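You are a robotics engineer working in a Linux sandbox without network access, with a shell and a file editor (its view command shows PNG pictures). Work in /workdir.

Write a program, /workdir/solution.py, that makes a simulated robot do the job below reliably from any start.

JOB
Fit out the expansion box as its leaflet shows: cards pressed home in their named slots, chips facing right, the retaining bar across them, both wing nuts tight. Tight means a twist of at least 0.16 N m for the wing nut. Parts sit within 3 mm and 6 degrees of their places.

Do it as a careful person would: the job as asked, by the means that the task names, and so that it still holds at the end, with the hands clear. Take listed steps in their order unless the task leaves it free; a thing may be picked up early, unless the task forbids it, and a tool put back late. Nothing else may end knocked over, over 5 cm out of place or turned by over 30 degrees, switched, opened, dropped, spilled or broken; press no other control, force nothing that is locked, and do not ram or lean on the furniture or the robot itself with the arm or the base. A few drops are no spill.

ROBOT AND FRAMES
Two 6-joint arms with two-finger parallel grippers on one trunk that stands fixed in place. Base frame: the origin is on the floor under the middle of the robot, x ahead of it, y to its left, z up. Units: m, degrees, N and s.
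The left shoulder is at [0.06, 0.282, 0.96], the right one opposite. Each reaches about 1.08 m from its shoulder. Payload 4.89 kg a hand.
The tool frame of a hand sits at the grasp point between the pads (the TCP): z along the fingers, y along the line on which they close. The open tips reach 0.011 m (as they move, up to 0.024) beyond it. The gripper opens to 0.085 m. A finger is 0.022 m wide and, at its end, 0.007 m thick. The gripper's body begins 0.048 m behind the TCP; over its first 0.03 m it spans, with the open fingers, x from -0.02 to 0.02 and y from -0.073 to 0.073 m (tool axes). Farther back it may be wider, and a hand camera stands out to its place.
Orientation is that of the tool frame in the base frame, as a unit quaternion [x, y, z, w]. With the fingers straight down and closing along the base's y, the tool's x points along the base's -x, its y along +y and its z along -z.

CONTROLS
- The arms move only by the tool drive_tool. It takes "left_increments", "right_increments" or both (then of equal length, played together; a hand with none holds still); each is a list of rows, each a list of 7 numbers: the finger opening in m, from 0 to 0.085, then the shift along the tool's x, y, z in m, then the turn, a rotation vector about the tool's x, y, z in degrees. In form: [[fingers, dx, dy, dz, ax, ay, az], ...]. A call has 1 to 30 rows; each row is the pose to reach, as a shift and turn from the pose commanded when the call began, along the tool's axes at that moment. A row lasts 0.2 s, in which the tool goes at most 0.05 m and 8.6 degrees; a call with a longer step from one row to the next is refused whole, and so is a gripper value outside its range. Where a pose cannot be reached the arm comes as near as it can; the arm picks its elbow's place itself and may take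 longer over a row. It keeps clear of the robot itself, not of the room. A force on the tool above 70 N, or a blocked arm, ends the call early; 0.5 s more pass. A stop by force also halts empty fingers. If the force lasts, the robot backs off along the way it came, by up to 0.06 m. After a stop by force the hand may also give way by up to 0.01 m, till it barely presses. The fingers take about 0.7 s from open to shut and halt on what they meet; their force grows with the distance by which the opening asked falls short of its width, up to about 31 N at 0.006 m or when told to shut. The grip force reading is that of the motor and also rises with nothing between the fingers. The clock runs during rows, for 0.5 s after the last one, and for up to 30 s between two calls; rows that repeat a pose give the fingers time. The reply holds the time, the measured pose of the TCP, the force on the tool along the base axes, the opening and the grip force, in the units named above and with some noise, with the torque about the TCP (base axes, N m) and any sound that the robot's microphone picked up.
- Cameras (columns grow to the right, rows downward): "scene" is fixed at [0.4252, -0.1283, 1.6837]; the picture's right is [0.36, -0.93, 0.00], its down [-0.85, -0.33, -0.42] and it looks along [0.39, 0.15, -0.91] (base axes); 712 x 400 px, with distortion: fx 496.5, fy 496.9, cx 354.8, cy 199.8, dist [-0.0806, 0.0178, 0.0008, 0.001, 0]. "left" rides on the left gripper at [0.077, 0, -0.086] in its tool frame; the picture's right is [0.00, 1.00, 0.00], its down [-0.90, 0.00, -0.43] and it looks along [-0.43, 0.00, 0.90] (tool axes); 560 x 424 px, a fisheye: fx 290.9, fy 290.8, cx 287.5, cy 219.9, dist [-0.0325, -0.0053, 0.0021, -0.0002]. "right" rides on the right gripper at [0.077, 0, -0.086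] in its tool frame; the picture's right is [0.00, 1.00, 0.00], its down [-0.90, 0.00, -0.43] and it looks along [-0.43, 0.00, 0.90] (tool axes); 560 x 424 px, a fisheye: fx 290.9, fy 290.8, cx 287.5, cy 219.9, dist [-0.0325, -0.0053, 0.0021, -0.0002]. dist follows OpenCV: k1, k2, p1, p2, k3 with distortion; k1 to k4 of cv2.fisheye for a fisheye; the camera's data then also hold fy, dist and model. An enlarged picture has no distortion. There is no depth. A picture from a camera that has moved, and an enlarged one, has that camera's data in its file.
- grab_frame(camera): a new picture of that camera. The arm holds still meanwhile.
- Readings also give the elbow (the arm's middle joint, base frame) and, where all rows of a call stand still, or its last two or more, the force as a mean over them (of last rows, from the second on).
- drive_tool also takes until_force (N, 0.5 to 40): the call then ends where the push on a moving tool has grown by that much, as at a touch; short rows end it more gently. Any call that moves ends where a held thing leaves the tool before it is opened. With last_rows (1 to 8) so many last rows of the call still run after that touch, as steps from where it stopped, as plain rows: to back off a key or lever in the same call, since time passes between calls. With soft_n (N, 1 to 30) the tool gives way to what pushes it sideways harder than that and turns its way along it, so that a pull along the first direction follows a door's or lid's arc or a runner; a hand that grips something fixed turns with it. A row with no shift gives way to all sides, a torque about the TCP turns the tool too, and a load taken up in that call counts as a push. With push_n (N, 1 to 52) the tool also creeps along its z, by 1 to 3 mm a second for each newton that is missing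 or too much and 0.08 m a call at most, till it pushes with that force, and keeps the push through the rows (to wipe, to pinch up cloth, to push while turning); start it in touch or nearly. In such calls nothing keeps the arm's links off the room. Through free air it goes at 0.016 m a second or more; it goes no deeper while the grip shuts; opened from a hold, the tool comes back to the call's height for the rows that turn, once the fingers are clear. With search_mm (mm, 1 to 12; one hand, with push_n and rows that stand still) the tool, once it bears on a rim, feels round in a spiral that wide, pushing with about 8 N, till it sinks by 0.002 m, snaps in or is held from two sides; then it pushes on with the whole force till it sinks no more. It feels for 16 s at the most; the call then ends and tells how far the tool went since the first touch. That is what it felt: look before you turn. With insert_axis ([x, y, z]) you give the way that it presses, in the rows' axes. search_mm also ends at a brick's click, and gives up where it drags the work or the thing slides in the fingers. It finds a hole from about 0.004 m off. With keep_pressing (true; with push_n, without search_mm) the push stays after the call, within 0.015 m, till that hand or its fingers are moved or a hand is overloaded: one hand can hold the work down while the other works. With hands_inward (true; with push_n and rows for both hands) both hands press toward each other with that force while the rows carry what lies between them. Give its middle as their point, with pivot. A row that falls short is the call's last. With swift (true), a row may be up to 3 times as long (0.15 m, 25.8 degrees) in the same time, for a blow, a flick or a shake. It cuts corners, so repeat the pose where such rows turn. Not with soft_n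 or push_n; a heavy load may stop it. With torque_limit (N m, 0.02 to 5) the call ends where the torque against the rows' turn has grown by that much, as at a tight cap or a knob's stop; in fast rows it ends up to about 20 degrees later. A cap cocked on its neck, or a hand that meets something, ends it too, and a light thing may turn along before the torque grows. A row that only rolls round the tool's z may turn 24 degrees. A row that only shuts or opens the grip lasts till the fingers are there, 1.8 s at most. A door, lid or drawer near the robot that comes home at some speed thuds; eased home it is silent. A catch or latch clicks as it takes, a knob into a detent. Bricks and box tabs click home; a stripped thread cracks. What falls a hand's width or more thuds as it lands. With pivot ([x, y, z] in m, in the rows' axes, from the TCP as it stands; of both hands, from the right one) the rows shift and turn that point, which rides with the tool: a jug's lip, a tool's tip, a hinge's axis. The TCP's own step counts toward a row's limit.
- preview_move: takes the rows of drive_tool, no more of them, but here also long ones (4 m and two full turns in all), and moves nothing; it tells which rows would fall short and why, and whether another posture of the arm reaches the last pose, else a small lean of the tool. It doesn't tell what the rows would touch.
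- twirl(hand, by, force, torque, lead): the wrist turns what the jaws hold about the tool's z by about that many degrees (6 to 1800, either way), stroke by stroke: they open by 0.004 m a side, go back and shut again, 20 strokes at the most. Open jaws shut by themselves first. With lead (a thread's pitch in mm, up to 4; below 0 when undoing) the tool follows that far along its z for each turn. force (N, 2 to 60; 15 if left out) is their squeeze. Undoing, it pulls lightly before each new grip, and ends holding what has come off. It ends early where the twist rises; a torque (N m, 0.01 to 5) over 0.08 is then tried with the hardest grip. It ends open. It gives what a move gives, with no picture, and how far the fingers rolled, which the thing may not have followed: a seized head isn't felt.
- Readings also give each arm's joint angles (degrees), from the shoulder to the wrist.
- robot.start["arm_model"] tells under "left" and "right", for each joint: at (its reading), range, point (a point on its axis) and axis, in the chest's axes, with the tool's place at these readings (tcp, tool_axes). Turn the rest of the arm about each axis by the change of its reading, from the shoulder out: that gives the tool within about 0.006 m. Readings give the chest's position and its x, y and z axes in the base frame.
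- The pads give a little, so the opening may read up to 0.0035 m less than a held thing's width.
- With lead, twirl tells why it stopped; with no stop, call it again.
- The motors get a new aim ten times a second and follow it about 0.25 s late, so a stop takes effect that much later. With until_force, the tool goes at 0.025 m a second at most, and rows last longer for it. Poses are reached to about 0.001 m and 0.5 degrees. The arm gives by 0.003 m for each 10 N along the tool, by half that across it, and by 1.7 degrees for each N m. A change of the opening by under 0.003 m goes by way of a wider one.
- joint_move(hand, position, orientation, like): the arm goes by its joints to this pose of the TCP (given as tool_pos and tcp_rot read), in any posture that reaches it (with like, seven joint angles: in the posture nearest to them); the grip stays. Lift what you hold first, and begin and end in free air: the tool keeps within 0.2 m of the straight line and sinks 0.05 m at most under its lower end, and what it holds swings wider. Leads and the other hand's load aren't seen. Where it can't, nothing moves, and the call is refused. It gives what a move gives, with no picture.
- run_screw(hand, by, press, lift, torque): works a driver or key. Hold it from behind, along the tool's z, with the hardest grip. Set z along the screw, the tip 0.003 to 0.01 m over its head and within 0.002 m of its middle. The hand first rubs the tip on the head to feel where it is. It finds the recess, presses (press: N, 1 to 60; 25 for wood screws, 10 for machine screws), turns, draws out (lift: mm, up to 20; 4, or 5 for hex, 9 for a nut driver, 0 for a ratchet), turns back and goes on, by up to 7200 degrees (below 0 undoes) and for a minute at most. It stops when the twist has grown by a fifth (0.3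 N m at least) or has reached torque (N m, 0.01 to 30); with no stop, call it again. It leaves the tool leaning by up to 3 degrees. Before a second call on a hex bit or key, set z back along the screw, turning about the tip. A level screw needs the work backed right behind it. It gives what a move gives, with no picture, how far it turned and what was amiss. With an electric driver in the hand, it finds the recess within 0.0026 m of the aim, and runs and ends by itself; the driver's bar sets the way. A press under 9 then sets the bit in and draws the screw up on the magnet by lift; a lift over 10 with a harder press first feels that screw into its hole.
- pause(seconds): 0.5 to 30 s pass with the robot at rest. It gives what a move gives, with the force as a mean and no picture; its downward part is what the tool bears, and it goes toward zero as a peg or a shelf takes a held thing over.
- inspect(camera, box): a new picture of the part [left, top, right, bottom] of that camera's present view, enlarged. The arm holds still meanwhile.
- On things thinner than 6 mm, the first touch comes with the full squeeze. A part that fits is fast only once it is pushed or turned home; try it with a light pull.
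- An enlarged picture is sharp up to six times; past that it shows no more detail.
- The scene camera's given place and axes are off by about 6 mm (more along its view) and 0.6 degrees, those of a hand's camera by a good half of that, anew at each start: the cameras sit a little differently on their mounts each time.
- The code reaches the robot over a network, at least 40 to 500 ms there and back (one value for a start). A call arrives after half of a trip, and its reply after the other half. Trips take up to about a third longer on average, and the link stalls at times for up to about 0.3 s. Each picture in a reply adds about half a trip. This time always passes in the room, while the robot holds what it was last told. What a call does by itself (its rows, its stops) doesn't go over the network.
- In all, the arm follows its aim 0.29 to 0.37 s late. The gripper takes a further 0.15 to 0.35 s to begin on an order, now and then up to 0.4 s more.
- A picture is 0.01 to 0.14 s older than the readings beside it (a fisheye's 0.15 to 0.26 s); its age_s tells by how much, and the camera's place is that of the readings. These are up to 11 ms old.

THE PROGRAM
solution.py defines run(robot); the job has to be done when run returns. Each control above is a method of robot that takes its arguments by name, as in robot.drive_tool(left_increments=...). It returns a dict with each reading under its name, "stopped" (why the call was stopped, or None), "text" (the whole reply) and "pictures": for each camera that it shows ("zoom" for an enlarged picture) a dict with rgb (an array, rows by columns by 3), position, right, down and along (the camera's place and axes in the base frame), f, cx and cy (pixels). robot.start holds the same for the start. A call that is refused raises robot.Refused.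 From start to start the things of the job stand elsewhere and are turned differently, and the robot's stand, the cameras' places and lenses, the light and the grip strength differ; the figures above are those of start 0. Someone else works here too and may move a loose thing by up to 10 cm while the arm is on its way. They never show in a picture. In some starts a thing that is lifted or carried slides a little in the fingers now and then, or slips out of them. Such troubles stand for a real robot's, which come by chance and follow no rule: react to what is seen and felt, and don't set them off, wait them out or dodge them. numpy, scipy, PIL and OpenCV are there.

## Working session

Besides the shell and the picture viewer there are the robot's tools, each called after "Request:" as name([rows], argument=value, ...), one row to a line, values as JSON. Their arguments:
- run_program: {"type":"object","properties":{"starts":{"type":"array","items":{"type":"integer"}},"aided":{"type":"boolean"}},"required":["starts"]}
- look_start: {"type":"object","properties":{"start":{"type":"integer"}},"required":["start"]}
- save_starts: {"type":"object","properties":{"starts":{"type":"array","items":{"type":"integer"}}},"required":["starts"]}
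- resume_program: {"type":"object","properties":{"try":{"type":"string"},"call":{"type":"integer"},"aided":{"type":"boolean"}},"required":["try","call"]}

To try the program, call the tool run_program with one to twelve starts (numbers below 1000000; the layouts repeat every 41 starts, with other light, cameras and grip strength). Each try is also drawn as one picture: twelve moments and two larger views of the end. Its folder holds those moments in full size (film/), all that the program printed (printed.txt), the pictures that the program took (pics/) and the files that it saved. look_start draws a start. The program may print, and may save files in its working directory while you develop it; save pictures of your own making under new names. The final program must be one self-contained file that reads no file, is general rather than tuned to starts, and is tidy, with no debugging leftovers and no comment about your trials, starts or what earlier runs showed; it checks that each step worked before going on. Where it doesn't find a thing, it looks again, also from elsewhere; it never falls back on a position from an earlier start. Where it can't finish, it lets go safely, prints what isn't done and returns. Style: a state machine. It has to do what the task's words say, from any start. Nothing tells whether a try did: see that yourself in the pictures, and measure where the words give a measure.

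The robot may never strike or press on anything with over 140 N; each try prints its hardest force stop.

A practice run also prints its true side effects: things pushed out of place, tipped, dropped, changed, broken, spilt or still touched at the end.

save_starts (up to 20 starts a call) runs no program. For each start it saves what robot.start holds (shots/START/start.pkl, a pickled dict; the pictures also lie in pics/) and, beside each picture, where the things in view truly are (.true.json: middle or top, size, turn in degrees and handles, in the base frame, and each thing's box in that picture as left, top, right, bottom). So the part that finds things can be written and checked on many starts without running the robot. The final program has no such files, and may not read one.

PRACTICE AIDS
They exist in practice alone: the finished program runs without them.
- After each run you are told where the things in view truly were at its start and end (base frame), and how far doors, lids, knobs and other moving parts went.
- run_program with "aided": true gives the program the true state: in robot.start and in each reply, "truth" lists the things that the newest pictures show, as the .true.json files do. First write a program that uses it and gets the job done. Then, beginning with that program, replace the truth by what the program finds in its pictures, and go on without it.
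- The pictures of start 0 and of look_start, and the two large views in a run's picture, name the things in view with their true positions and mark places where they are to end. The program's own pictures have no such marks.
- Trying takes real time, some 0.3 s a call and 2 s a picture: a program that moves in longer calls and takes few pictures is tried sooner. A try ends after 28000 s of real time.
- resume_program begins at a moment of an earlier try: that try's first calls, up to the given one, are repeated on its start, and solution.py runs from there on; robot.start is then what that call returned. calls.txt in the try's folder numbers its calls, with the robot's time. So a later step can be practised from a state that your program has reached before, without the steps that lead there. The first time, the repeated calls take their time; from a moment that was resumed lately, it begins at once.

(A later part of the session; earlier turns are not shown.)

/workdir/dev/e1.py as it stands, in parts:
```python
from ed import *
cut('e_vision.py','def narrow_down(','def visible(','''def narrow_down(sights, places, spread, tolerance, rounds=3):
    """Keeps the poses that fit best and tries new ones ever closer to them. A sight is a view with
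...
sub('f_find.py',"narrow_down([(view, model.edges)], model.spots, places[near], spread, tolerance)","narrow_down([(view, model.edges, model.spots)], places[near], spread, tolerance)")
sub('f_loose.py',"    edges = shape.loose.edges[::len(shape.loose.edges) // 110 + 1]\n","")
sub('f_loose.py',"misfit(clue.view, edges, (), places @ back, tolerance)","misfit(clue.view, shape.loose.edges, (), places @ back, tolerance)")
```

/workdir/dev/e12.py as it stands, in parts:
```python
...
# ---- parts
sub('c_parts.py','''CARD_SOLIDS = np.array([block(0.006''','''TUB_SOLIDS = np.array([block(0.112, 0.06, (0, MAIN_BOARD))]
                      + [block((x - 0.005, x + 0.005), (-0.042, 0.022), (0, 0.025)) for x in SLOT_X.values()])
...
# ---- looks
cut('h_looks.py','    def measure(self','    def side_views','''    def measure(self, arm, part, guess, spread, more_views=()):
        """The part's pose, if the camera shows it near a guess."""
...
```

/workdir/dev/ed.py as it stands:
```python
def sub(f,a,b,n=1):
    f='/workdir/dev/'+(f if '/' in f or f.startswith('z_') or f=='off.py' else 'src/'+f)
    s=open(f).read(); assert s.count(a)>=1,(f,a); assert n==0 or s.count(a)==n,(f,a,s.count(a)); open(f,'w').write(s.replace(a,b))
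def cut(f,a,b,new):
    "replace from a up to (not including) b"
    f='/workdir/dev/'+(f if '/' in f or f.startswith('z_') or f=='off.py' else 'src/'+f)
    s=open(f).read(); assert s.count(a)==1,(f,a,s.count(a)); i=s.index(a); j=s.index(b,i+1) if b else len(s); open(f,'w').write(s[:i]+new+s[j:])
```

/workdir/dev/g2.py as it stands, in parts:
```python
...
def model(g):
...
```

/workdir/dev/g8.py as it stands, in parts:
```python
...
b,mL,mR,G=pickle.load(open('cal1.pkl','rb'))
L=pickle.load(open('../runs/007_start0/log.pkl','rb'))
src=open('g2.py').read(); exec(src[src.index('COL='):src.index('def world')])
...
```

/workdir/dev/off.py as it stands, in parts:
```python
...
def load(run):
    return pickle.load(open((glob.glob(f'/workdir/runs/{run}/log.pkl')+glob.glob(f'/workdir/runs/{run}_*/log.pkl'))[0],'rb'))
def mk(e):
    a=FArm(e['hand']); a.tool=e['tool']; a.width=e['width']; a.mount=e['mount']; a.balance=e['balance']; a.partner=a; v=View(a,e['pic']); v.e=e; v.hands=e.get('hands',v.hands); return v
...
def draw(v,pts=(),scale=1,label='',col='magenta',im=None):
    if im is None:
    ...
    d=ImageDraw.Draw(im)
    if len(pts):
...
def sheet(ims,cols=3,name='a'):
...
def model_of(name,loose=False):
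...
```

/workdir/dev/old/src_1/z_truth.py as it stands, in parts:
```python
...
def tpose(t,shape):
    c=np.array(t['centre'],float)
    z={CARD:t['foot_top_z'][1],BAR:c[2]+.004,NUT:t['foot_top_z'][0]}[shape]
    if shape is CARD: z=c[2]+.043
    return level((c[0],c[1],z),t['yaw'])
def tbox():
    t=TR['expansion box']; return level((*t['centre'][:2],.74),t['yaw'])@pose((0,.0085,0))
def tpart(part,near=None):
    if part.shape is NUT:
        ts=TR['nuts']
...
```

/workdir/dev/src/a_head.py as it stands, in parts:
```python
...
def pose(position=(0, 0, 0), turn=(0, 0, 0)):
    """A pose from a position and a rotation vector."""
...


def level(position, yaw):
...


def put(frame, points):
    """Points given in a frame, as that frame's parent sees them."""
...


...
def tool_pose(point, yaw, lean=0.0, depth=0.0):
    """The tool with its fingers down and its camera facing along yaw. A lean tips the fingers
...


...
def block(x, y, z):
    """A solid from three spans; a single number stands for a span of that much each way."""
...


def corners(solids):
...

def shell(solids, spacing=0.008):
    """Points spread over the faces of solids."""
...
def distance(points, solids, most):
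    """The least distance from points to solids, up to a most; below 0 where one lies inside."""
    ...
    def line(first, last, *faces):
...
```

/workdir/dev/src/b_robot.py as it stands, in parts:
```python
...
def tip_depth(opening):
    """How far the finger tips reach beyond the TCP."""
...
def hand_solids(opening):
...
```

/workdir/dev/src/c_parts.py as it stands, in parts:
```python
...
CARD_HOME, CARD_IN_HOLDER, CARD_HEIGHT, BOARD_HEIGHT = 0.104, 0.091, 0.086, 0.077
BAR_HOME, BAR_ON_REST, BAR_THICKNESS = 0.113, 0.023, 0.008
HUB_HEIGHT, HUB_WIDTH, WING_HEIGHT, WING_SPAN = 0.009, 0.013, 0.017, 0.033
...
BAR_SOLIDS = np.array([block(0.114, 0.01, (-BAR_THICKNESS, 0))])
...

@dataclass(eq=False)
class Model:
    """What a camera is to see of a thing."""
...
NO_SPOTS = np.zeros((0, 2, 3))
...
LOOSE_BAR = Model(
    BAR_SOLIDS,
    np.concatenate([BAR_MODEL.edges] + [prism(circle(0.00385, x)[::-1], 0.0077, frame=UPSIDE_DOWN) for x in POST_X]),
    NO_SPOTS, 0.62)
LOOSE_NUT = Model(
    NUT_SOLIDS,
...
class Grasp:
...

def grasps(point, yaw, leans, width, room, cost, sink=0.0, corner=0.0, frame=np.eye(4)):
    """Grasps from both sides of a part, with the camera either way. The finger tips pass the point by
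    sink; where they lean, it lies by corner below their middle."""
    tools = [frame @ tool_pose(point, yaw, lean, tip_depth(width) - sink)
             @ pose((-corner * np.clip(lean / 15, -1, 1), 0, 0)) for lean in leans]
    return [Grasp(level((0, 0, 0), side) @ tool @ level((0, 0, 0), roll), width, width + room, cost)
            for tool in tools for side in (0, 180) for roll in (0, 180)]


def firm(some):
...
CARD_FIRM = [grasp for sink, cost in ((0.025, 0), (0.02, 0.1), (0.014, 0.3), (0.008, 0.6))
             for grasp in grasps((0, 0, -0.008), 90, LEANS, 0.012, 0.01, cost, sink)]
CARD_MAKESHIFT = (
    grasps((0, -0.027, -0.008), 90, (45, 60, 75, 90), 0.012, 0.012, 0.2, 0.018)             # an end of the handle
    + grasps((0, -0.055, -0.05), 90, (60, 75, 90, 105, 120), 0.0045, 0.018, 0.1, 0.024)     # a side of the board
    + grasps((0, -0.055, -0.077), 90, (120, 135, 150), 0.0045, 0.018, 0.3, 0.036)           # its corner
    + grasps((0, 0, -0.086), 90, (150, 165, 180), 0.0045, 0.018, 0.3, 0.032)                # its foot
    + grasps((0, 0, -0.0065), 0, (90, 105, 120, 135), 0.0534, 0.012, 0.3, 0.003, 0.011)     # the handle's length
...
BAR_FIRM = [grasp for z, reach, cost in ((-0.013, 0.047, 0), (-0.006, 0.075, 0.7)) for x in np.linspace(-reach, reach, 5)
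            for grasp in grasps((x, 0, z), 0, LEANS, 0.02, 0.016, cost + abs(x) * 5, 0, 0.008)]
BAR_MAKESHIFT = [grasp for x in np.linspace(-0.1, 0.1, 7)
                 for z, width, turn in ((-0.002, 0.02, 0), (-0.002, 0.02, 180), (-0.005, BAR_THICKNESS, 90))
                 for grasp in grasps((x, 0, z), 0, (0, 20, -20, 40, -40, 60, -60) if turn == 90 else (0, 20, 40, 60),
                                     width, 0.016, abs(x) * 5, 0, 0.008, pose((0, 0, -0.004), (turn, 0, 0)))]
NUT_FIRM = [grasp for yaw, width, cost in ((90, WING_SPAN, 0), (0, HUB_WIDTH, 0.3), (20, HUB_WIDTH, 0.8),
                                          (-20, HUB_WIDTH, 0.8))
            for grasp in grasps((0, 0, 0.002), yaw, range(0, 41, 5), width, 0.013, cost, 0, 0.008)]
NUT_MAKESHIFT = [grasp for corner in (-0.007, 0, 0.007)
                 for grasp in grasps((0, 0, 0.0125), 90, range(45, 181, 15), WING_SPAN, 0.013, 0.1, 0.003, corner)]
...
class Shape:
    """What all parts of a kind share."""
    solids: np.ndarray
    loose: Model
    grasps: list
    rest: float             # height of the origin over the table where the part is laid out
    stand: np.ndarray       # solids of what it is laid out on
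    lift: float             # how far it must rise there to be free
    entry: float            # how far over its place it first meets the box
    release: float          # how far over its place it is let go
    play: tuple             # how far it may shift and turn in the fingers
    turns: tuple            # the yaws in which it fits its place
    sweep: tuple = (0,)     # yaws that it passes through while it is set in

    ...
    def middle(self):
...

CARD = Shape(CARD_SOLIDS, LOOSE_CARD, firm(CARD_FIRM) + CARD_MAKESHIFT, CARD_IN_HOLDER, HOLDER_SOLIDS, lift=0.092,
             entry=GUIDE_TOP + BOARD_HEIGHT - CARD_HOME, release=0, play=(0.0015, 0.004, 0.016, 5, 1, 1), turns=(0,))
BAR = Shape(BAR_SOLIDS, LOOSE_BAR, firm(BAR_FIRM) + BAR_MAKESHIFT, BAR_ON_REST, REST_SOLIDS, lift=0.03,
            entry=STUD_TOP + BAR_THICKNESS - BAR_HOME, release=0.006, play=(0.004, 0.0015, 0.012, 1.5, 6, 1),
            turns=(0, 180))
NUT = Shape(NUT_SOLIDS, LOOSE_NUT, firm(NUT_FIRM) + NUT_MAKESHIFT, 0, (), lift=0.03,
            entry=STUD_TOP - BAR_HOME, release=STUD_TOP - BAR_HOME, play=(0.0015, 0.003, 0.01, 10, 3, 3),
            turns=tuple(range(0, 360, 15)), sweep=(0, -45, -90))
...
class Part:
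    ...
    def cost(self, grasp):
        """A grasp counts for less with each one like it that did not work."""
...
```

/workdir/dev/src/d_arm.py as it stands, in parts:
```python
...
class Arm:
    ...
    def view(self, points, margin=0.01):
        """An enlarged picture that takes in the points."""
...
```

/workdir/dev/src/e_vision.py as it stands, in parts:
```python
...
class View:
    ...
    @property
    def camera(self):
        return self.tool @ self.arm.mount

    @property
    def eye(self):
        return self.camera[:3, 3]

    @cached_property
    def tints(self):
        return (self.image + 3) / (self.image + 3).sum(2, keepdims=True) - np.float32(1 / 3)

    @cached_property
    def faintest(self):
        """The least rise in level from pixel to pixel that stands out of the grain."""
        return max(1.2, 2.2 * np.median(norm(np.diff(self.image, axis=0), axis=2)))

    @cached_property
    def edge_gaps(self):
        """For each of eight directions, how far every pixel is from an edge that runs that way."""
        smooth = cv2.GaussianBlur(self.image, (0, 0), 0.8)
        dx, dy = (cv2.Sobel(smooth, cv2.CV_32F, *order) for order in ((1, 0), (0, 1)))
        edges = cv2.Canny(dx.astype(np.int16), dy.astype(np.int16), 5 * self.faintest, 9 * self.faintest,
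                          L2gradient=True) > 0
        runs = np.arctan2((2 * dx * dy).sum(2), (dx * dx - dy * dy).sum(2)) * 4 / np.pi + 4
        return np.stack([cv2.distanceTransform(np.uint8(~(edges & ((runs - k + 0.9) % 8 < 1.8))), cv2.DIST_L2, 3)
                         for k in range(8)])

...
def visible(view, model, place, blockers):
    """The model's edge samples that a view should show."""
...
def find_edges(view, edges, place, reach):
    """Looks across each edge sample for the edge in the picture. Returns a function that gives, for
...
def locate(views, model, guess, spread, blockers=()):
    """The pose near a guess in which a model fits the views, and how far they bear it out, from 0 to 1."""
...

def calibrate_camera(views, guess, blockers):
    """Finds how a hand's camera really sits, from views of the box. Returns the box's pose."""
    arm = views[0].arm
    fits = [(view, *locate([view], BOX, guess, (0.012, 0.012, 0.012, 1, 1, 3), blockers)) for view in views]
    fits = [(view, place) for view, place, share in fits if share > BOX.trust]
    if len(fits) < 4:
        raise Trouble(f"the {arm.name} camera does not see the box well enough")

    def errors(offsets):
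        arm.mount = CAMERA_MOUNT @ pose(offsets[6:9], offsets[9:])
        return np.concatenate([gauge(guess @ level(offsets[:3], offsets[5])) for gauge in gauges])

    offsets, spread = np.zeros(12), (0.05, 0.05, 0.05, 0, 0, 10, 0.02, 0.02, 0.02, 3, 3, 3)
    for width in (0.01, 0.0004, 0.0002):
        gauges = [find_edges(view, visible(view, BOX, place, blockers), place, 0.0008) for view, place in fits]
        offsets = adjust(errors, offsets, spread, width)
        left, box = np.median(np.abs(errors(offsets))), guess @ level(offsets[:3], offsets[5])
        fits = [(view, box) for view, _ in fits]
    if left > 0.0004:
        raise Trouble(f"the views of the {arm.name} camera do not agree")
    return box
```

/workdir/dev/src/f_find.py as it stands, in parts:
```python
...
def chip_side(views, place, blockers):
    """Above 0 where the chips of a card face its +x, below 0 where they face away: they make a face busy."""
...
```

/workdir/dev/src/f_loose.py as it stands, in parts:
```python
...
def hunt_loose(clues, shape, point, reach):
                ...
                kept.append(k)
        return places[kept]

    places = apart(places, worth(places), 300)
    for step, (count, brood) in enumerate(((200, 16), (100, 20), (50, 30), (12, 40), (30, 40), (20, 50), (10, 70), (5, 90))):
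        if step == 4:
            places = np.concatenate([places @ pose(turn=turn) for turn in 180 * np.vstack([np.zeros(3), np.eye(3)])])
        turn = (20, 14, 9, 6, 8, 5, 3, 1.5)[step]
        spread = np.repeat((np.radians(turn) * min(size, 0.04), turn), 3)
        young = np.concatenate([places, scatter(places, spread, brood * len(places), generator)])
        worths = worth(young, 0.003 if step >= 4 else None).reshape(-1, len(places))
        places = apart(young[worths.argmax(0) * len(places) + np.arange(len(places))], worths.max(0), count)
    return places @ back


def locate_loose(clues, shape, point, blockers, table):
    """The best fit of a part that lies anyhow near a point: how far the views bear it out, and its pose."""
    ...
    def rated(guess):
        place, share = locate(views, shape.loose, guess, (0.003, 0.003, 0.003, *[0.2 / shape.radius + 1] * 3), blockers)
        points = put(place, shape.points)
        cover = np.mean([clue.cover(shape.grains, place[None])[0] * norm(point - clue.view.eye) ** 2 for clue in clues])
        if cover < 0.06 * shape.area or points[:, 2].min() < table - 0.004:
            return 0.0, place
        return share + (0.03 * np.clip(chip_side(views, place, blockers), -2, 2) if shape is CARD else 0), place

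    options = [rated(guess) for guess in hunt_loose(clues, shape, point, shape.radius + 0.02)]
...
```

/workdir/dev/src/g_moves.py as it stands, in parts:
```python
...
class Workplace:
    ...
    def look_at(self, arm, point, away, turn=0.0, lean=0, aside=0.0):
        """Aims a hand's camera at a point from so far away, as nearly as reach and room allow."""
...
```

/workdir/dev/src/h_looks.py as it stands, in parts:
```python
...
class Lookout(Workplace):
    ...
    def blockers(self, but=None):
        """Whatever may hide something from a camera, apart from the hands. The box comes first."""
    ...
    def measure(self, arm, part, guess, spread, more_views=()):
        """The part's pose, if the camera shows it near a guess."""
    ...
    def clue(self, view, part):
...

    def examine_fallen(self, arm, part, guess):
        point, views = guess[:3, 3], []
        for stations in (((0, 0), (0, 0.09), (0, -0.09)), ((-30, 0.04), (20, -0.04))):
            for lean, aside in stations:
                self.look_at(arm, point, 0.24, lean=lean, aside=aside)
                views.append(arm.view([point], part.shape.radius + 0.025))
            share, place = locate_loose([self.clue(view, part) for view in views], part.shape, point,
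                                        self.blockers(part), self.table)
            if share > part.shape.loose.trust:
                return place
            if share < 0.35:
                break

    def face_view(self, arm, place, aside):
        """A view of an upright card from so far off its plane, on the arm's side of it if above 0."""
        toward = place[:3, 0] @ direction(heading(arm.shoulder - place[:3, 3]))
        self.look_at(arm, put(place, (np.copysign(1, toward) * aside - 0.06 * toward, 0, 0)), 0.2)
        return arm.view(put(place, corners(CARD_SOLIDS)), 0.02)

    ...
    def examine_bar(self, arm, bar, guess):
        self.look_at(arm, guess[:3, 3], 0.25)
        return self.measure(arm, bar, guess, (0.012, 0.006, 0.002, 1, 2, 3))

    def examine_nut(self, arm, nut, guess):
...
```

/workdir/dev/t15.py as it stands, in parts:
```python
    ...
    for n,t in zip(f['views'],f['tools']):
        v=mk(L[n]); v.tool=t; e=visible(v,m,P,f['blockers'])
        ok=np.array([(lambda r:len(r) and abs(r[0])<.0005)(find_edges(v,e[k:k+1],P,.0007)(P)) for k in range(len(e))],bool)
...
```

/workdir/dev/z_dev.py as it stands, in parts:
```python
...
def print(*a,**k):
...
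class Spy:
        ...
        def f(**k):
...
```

View /workdir/view/b.png

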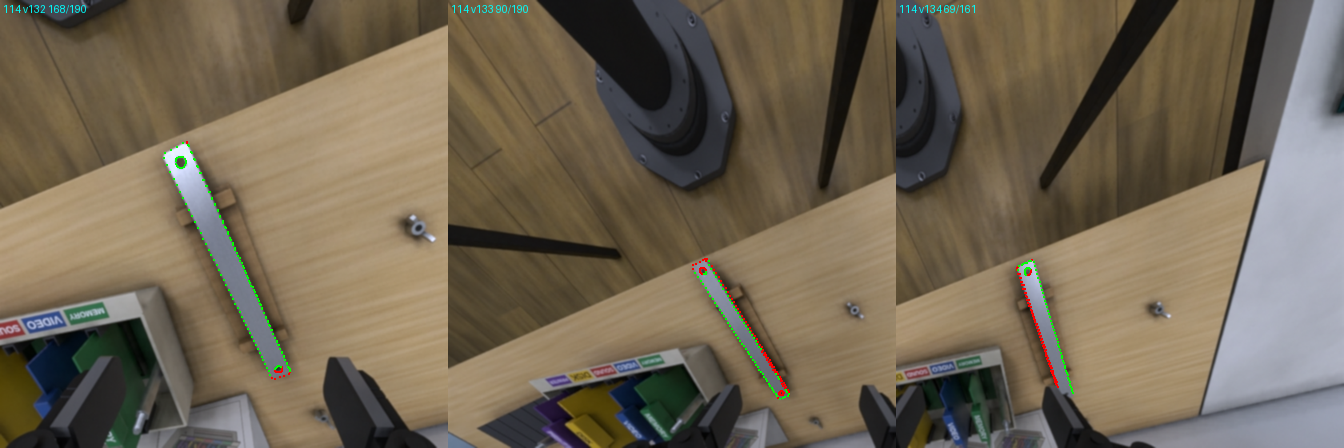

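View /workdir/view/a.png

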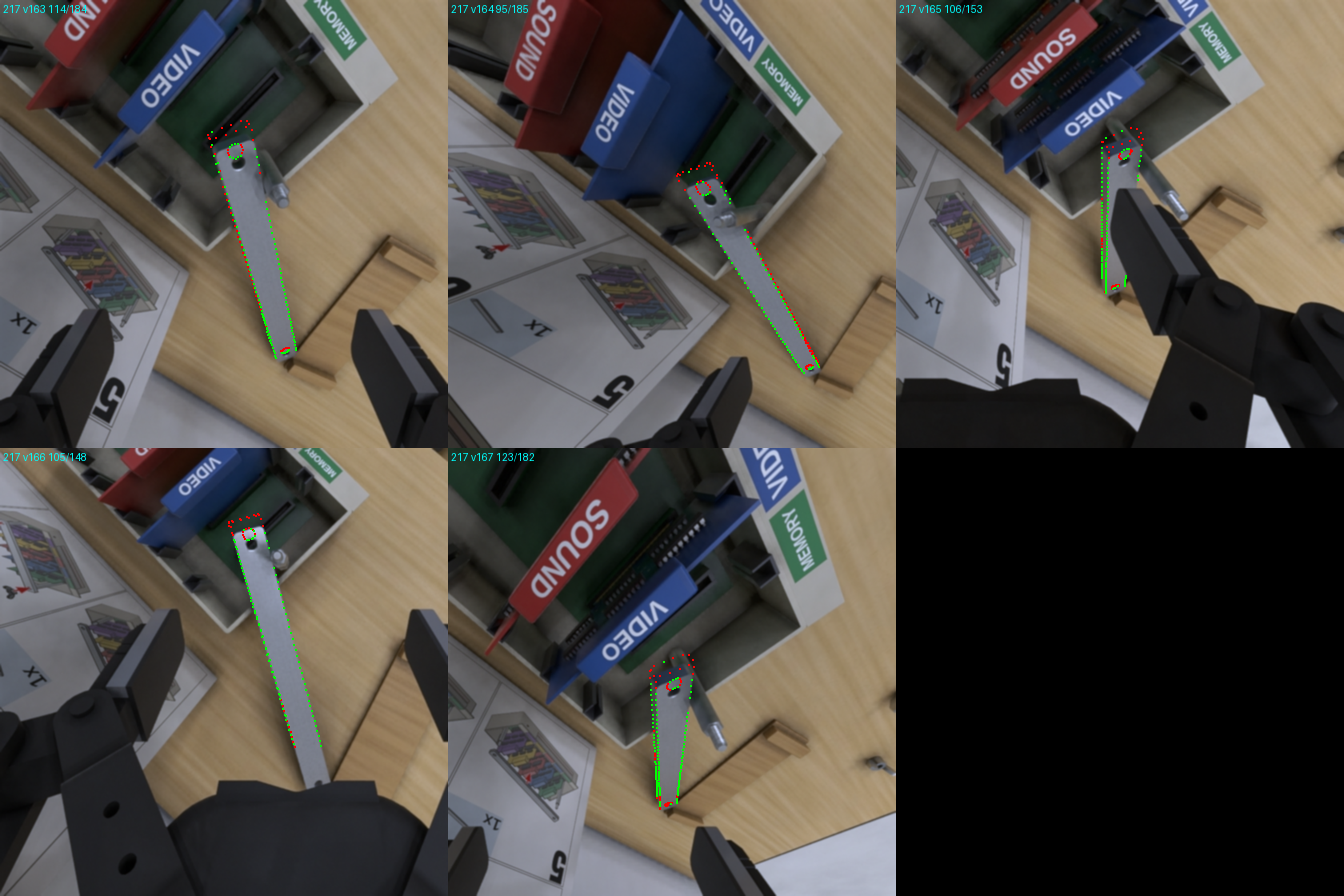

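```bash
cd /workdir/dev && grep -n "LOOSE\|no hand\|grasp\|take \|NOT FOUND\|slipped\|gripped" ../runs/033_start11/dev.txt ../runs/033_start5/dev.txt | cut -c1-230 | uniq -f3 | sed 's/..\/runs\///' | head -70
```

```text
033_start11/dev.txt:3:161s c106 LOOSE fit26 v33-35 wing nut share 0.24 at [1020.4  306.4  743.0] err [  7.2 -48.6  24.1] yaw -15.2 tilt 79.2/0 7s
033_start11/dev.txt:4:179s c115 LOOSE fit34 v36-38 wing nut share 0.32 at [823.6 152.6 752.2] err [-161.8 -195.5   23.1] yaw 85.4 tilt 159.4/0 7s
033_start11/dev.txt:5:198s c124 LOOSE fit42 v39-41 wing nut share 0.00 at [997.1 370.6 742.8] err [46.5 20.4 11.4] yaw -87.5 tilt 134.4/0 6s
033_start11/dev.txt:8:257s c161 LOOSE fit52 v46-48 memory card share 1.01 at [809.2 -64.9 750.7] err [-0.2 -0.8  0.0] yaw -0.0 tilt 67.7/68 8s
033_start11/dev.txt:9:257s c161 grasp memory card right makeshift w53 at [3.0 0.0 4.5] lean 90 world lean 22 0s
033_start11/dev.txt:10:283s c172 take True width 54.0/53.4 [-1.8  2.9  1.8]
033_start11/dev.txt:19:429s c256 LOOSE fit71 v64-66 video card share 0.94 at [813.6 -88.2 760.1] err [ 0.4  0.3 -0.8] yaw 1.8 tilt 73.8/74 8s
033_start11/dev.txt:20:429s c256 grasp video card left makeshift w53 at [-0.1  0.0  4.9] lean 105 world lean 33 0s
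033_start11/dev.txt:21:458s c268 take True width 54.1/53.4 [ 0.2 -0.2  1.4]
033_start11/dev.txt:26:571s c342 LOOSE fit89 v80-82 sound card share 1.02 at [ 800.4 -243.9  770.5] err [-0.5 -0.7  0.1] yaw 0.7 tilt 88.5/88 9s
033_start11/dev.txt:27:571s c342 grasp sound card right makeshift w53 at [3.0 0.0 4.5] lean 90 world lean 2 0s
033_start11/dev.txt:28:598s c353 take True width 53.9/53.4 [-0.2 -0.1 -0.1]
033_start11/dev.txt:32:715s c424 take False width 22.1/12.0 [0.6 0.0 0.0]
033_start11/dev.txt:33:715s c424 TROUBLE pick the disk card was not gripped
033_start11/dev.txt:34:731s c439 LOOSE fit107 v96-98 disk card share 1.01 at [ 804.5 -161.7  769.4] err [-0.7 -0.2 -0.0] yaw 0.4 tilt 3.2/3 9s
033_start11/dev.txt:35:731s c439 grasp disk card right makeshift w53 at [ 0.0  0.0 -6.0] lean 0 world lean 3 1s
033_start11/dev.txt:36:757s c448 take True width 53.9/53.4 [0.0 0.0 0.2]
033_start11/dev.txt:38:761s c451 TROUBLE carry the disk card slipped out of the right hand
033_start11/dev.txt:50:847s c502 NOT FOUND disk card [{'name': 'disk card', 'centre': [0.677, -0.499, 0.005], 'size': [0.012, 0.11, 0.086], 'yaw': 105.0, 'tilt': 88, 'foot_top_z': [-0.002, 0.012]}]
033_start11/dev.txt:67:979s c582 LOOSE fit135 v132-134 printer card share 1.02 at [872.6 -57.9 746.0] err [-0.5 -0.3 -0.2] yaw -2.7 tilt 85.3/86 6s
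033_start11/dev.txt:68:979s c582 TROUBLE pick no hand can grasp the printer card
033_start11/dev.txt:79:1041s c625 LOOSE fit144 v137-139 retaining bar share 0.66 at [794.8 357.8 752.5] err [-0.3 -0.5 -0.3] yaw 0.1 tilt 2.5/0 5s
033_start11/dev.txt:81:1096s c666 grasp left wing nut left firm w33 at [-0.0 -6.1  7.1] lean 40 world lean 40 0s
033_start5/dev.txt:5:206s c133 LOOSE fit28 v36-38 memory card share 0.90 at [ 813.9 -249.5  770.2] err [ 0.1 -0.5  0.0] yaw -0.1 tilt 3.3/3 7s
033_start5/dev.txt:9:331s c211 LOOSE fit47 v53-55 video card share 0.93 at [719.1 115.2 799.6] err [ 0.2 -0.5  0.4] yaw -0.2 tilt 65.5/65 7s
033_start5/dev.txt:10:331s c211 grasp video card left makeshift w16 at [ 6.0  6.9 -8.0] lean 90 world lean 34 0s
033_start5/dev.txt:11:365s c228 take False width 28.0/16.0 [-0.1 -0.2 -0.3]
033_start5/dev.txt:12:365s c228 TROUBLE pick the video card was not gripped
033_start5/dev.txt:14:392s c250 LOOSE fit58 v61-63 video card share 0.88 at [734.5 101.6 763.6] err [-0.3 -0.8 -0.4] yaw -0.1 tilt 89.9/90 8s
033_start5/dev.txt:15:392s c250 TROUBLE pick no hand can grasp the video card
033_start5/dev.txt:25:455s c288 LOOSE fit67 v66-68 sound card share 0.82 at [ 809.6 -326.0  762.8] err [ 0.5 -0.0 -1.0] yaw -0.7 tilt 112.8/114 8s
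033_start5/dev.txt:26:455s c288 grasp sound card right makeshift w53 at [-2.9  0.0  4.5] lean 120 world lean 7 0s
033_start5/dev.txt:27:482s c300 take True width 53.9/53.4 [-0.1 -0.1  0.2]
033_start5/dev.txt:33:613s c381 LOOSE fit85 v82-84 disk card share 0.89 at [760.3 -89.3 749.5] err [-0.1 -0.3  0.3] yaw -0.1 tilt 67.5/67 9s
033_start5/dev.txt:34:613s c381 grasp disk card right makeshift w53 at [ -2.7   0.0 -10.8] lean 60 world lean 8 0s
033_start5/dev.txt:35:642s c393 take True width 54.1/53.4 [-0.1 -0.1  0.2]
033_start5/dev.txt:40:692s c418 take True width 5.7/4.5 [ 1.5  0.9 -0.1]
033_start5/dev.txt:48:925s c570 LOOSE fit116 v115-117 retaining bar share 0.69 at [729.0 247.2 749.6] err [-0.4 -0.2  0.5] yaw 0.5 tilt 0.4/0 7s
```

```bash
cd /workdir/dev && cat > t18.py <<'E'
"first view of some fits from several runs"
from off import *
ims=[]
for a in sys.argv[1:]:
    run,k,i=a.split(':'); L,F=load(run); f=F[int(k)]; v=mk(L[f['views'][int(i)]]); m=model_of(f['name'],f.get('loose'))
    ims.append(draw(v,put(f['place'],visible(v,m,f['place'],f['blockers'])[::2,0]),.7,a))
sheet(ims,4)
E
python3 t18.py 033_start11:135:0 033_start11:135:1 033_start5:47:0 033_start5:58:0 033_start6:22:0 033_start6:22:1 033_start6:158:0 033_start6:158:1 033_start11:107:0 033_start11:107:1 033_start11:107:2 033_start5:58:1
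```

```text
(no output)
```

View /workdir/view/a.png

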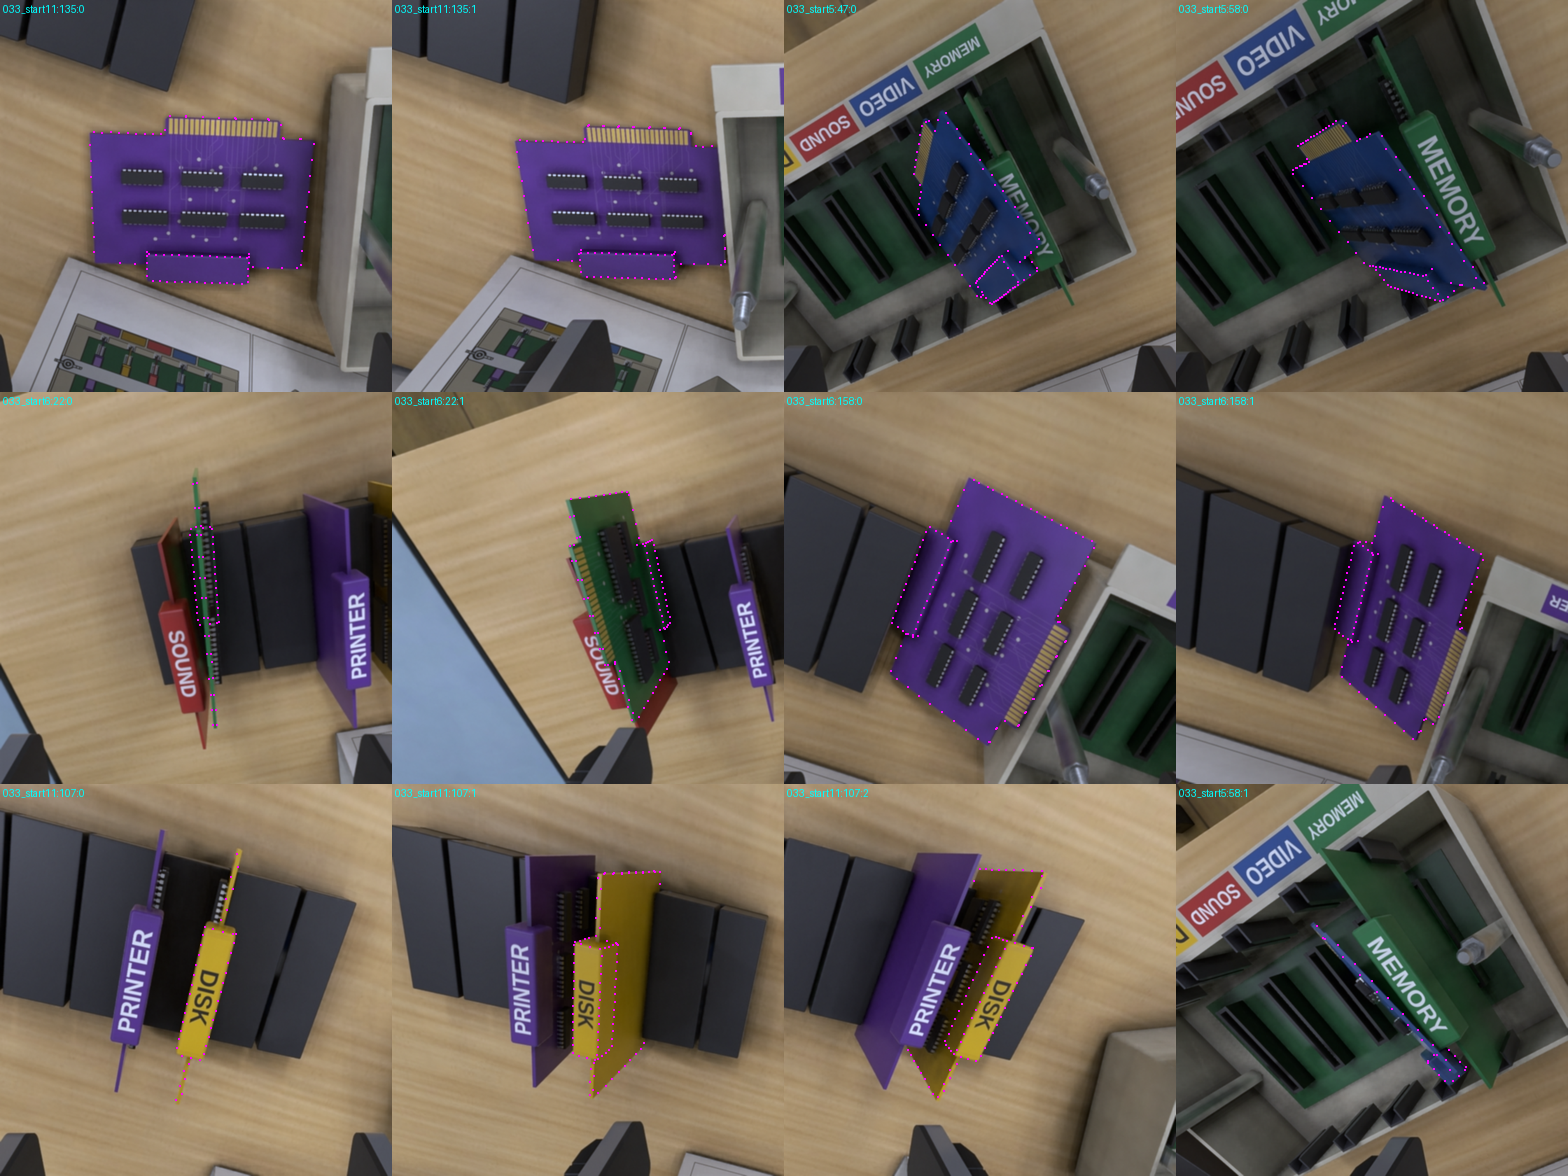

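```bash
cd /workdir/runs && ls | sed 's/_start.*//' | sort | uniq -c | tr '\n' ' '; echo; grep -l "slipped out\|held thing left" */dev.txt */printed.txt 2>/dev/null | while read f; do echo "== $f"; grep -n "slipped out\|held thing left" $f | cut -c1-200 | head -4; done
```

```text
      3 024       6 025       1 026       4 027      12 028       8 029      12 030       4 031       8 032       4 033 
== 030_start10/dev.txt
10:549s c366 TROUBLE pick the left wing nut slipped out of the left hand
11:552s c369 stopped: stopped in row 1 (left hand): the held thing left the tool; the commanded pose is now the measured one
14:571s c385 TROUBLE find_part the left arm: stopped in row 1 (left hand): the held thing left the tool; the commanded pose is now the measured one
== 030_start22/dev.txt
17:308s c216 TROUBLE carry the disk card slipped out of the left hand
18:311s c219 stopped: stopped in row 1 (left hand): the held thing left the tool; the commanded pose is now the measured one
21:328s c235 TROUBLE find_part the left arm: stopped in row 1 (left hand): the held thing left the tool; the commanded pose is now the measured one
22:368s c259 TROUBLE carry the printer card slipped out of the left hand
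== 032_start20/dev.txt
7:379s c285 stopped: stopped in row 25 (right hand): the held thing left the tool; the commanded pose is now the measured one
8:379s c285 TROUBLE carry the printer card slipped out of the right hand
== 033_start11/dev.txt
37:761s c451 stopped: stopped in row 5 (right hand): the held thing left the tool; the commanded pose is now the measured one
38:761s c451 TROUBLE carry the disk card slipped out of the right hand
== 024_start1/printed.txt
4:   # [267.9, 157] stopped: stopped in row 24 (right hand): the held thing left the tool; the commanded pose is now the measured one
5:TROUBLE [267.9, 157] the printer card slipped out of the right hand
== 025_start1/printed.txt
3:   # [339.0, 200] stopped: stopped in row 9 (left hand): the held thing left the tool; the commanded pose is now the measured one
4:TROUBLE [339.0, 200] the retaining bar slipped out of the left hand
6:TROUBLE [451.5, 267] the right wing nut slipped out of the left hand
7:   # [452.5, 268] stopped: stopped in row 1 (left hand): the held thing left the tool; the commanded pose is now the measured one
== 025_start10/printed.txt
11:   # [410.6, 282] stopped: stopped in row 3 (left hand): the held thing left the tool; the commanded pose is now the measured one
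12:TROUBLE [410.6, 282] the retaining bar slipped out of the left hand
== 027_start1/printed.txt
25:   # 513s c316 stopped: stopped in row 8 (left hand): the held thing left the tool; the commanded pose is now the measured one
26:TROUBLE [512.6, 316] carry the retaining bar slipped out of the left hand
== 028_start11/printed.txt
4:TROUBLE [192.4, 133] pick the video card slipped out of the left hand
5:   # 193s c134 stopped: stopped in row 1 (left hand): the held thing left the tool; the commanded pose is now the measured one
30:<run_path>.Trouble: the left arm: stopped in row 1 (left hand): the held thing left the tool; the commanded pose is now the measured one
```

```bash
cd /workdir/dev && cat > e2.py <<'E'
from ed import *
# --- bar ends
sub('c_parts.py',"    NO_SPOTS, 0.62)\n","    NO_SPOTS, 0.56)\nBAR_ENDS = replace(LOOSE_BAR, edges=LOOSE_BAR.edges[(np.abs(LOOSE_BAR.edges[:, :2, 0]) - (0.1, 1) * np.ones(2)).prod(1) < 0])\n")
sub('c_parts.py',"BAR_ENDS = replace(LOOSE_BAR, edges=LOOSE_BAR.edges[(np.abs(LOOSE_BAR.edges[:, :2, 0]) - (0.1, 1) * np.ones(2)).prod(1) < 0])\n",
 "BAR_ENDS = replace(LOOSE_BAR, edges=LOOSE_BAR.edges[np.abs(LOOSE_BAR.edges[:, 1, 0]) < 0.99])\n")
sub('e_vision.py','def calibrate_camera(','''def bar_ends(views, place, blockers):
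    """How far the views bear out a bar's ends and holes; its long edges alone fit along any straight line."""
    seen = [(view, visible(view, BAR_ENDS, place, blockers)) for view in views]
    found = sum((np.abs(find_edges(view, edges, place, 0.0007)(place)) < 0.0005).sum() for view, edges in seen if len(edges))
    return found / sum(max(len(edges), 24) for _, edges in seen)


def calibrate_camera(''')
sub('f_loose.py',"        spread = np.repeat((np.radians(turn) * min(size, 0.04), turn), 3)\n","        spread = (*np.radians(turn) * np.maximum(shape.half, min(size, 0.04)), turn, turn, turn)\n")
sub('f_loose.py',"        place, share = locate(views, shape.loose, guess, (0.003, 0.003, 0.003, *[0.2 / shape.radius + 1] * 3), blockers)\n",
"        spread = (*np.maximum(shape.half / 12, 0.003), *[0.2 / shape.radius + 1] * 3)\n        place, share = locate(views, shape.loose, guess, spread, blockers)\n")
sub('f_loose.py',"        return share + (0.03 * np.clip(chip_side(views, place, blockers), -2, 2) if shape is CARD else 0), place\n",
"""        if shape is CARD:
            share += 0.03 * np.clip(chip_side(views, place, blockers), -2, 2)
        if shape is BAR:
            share = min(share, 0.2 + bar_ends(views, place, blockers))
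        return share, place
""")
sub('h_looks.py',"        return self.measure(arm, bar, guess, (0.012, 0.006, 0.002, 1, 2, 3))\n",
"""        views, blockers = [arm.view(put(guess, corners(BAR_SOLIDS)), 0.015)], self.blockers(bar)
        place, share = locate(views, bar.model, guess, (0.012, 0.006, 0.002, 1, 2, 3), blockers)
        if share > bar.model.trust and bar_ends(views, place, blockers) > 0.52:
            return place
""")
cut('h_looks.py','    def examine_fallen(','    def face_view(','''    def examine_fallen(self, arm, part, guess):
        shape, views = part.shape, []
        points, margin = guess[None, :3, 3], shape.radius + 0.025
        for stations in (((0, 0), (0, 0.09), (0, -0.09)), ((-30, 0.04), (20, -0.04))):
            for lean, aside in stations:
                self.look_at(arm, points.mean(0), 0.24, lean=lean, aside=aside)
                views.append(arm.view(points, margin))
            share, place = locate_loose([self.clue(view, part) for view in views], shape, points.mean(0),
                                        self.blockers(part), self.table)
            if share > shape.loose.trust:
                return place
            if share < (0.2 if shape is BAR else 0.35):
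                break
            points, margin = put(place, corners(shape.solids)), 0.03

''')
# --- grasps
cut('c_parts.py','def grasps(point','@dataclass(eq=False)\nclass Shape','''def firm_grasps(point, yaw, most_lean, width, room, cost, sink=0.0, corner=0.0):
    """Grasps from above, leaning either way and with the camera on either side. The finger tips pass
    the point by sink; where they lean, it lies by corner below their middle."""
    tools = [tool_pose(point, yaw, lean, tip_depth(width) - sink) @ pose((-corner * min(lean / 15, 1), 0, 0))
             for lean in range(0, most_lean + 1, 5)]
    return [Grasp(level((0, 0, 0), side) @ tool @ level((0, 0, 0), roll), width, width + room, cost, True)
            for tool in tools for side in (0, 180) for roll in (0, 180)]


def pinches(shape, face, width, room, cost):
    """Grasps from all round of two opposite faces, given as the flat solid midway between them.
    The more of them the pads cover, and the nearer to the part's middle, the less a grasp costs."""
    size = np.ptp(face, axis=0)
    frame = pose(face.mean(0), ((0, 0, 90), (0, 0, 0), (90, 0, 0))[size.argmin()])
    marks, body = shell([face], np.sort(size)[1] / 16), shell(shape.solids, 0.003)
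    hand, whole = [*hand_solids(width + 0.003), *hand_solids(width + room)], np.sort(size)[1:].prod()
    found = []
    for turn in range(0, 360, 15):
        aim = frame @ pose(turn=(0, turn, 0))
        across, _, along = put(inv(aim), marks).T
        for offset in np.linspace(-1, 1, 7 if whole > 1e-4 else 3) * (across.max() + 0.0045):
            under, least = np.abs(across - offset) < 0.01, min(4e-5, 0.4 * whole)
            for tip in along[under].min() + np.array([0.003, 0.0042, 0.006, 0.009, 0.014, 0.022, 0.032]):
                tool, covered = aim @ pose((offset, 0, tip - tip_depth(width))), under & (along < tip - 0.0005)
                area = whole * covered.mean()
                if area > least and distance(put(inv(tool), body), hand, 0.001) > 0.0008:
                    lever = norm(marks[covered].mean(0) - shape.middle)
                    price = cost + 4 * lever + 0.7 * max(1 - area / min(whole, 4e-4), 0)
                    found += [Grasp(tool @ level((0, 0, 0), roll), width, width + room, price) for roll in (0, 180)]
                    least = 1.35 * area
    return found


CARD_GRASPS = [grasp for sink, cost in ((0.025, 0), (0.02, 0.1), (0.014, 0.3), (0.008, 0.6))
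               for grasp in firm_grasps((0, 0, -0.008), 90, 30, 0.012, 0.01, cost, sink)]
BAR_GRASPS = [grasp for z, reach, cost in ((-0.013, 0.047, 0), (-0.006, 0.075, 0.7))
              for x in np.linspace(-reach, reach, 5)
              for grasp in firm_grasps((x, 0, z), 0, 30, 0.02, 0.016, cost + abs(x) * 5, 0, 0.008)]
NUT_GRASPS = [grasp for yaw, width, cost in ((90, WING_SPAN, 0), (0, HUB_WIDTH, 0.3), (20, HUB_WIDTH, 0.8),
                                            (-20, HUB_WIDTH, 0.8))
              for grasp in firm_grasps((0, 0, 0.002), yaw, 40, width, 0.013, cost, 0, 0.008)]
# A face that may be pinched comes with the part's width there, the room for the fingers, and a cost.
CARD_FACES = [(block(0, 0.027, (-0.016, 0)), 0.012, 0.012, 0),
              (block(0, 0.055, (-BOARD_HEIGHT, -0.008)), 0.0045, 0.018, 0.1),
              (block(0, 0.055, (-BOARD_HEIGHT, -0.008)), 0.0045, 0.009, 0.6),
              (block(0.006, 0, (-0.016, 0)), 0.0534, 0.012, 0),
              (block(0.006, 0.027, (-0.008, -0.008)), 0.016, 0.012, 0.4)]
BAR_FACES = [(block(0.105, 0, (-BAR_THICKNESS, 0)), 0.02, 0.016, 0),
             (block(0.105, 0.01, (-0.004, -0.004)), BAR_THICKNESS, 0.016, 0)]
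NUT_FACES = [(block(0, 0.0016, (0.01, 0.015)), WING_SPAN, 0.013, 0)]


''')
sub('c_parts.py',"    grasps: list\n","    grasps: list            # with which it can be set in\n    faces: list             # by which it can at least be taken up or passed on\n")
sub('c_parts.py','''    @cached_property
    def radius(self):
        return norm(corners(self.solids) - self.middle, axis=1).max()
''','''    @cached_property
    def half(self):
        return np.ptp(corners(self.solids), axis=0) / 2

    @cached_property
    def radius(self):
        return norm(corners(self.solids) - self.middle, axis=1).max()

    @cached_property
    def makeshifts(self):
        return sorted((grasp for face in self.faces for grasp in pinches(self, *face)), key=lambda grasp: grasp.cost)
''')
sub('c_parts.py',"firm(CARD_FIRM) + CARD_MAKESHIFT","CARD_GRASPS, CARD_FACES")
sub('c_parts.py',"firm(BAR_FIRM) + BAR_MAKESHIFT","BAR_GRASPS, BAR_FACES")
sub('c_parts.py',"firm(NUT_FIRM) + NUT_MAKESHIFT","NUT_GRASPS, NUT_FACES")
E
python3 e2.py && cat > t19.py <<'E'
from off import *
for n,s in(('card',CARD),('bar',BAR),('nut',NUT)):
    for f in s.faces:
        t0=time.time(); g=pinches(s,*f); c=np.array([x.cost for x in g]); print(n,f[1:],len(g),'cost',np.percentile(c,(0,10,50,90,100)).round(2),f'{time.time()-t0:.1f}s')
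print(len(BAR_ENDS.edges),len(LOOSE_BAR.edges))
E
python3 t19.py
```

```text
card (0.012, 0.012, 0) 724 cost [0.14 0.32 0.65 0.79 0.82] 0.9s
card (0.0045, 0.018, 0.1) 1014 cost [0.19 0.29 0.74 0.95 0.97] 0.8s
card (0.0045, 0.009, 0.6) 1014 cost [0.69 0.79 1.24 1.45 1.47] 0.8s
card (0.0534, 0.012, 0) 98 cost [0.58 0.6  0.67 0.69 0.72] 0.7s
card (0.016, 0.012, 0.4) 40 cost [1.1  1.11 1.15 1.19 1.19] 0.8s
bar (0.02, 0.016, 0) 644 cost [0.34 0.53 0.74 0.98 1.03] 0.5s
bar (0.008, 0.016, 0) 1000 cost [0.   0.29 0.69 1.   1.04] 0.6s
nut (0.033, 0.013, 0) 312 cost [0.02 0.03 0.21 0.41 0.42] 0.1s
104 288
```

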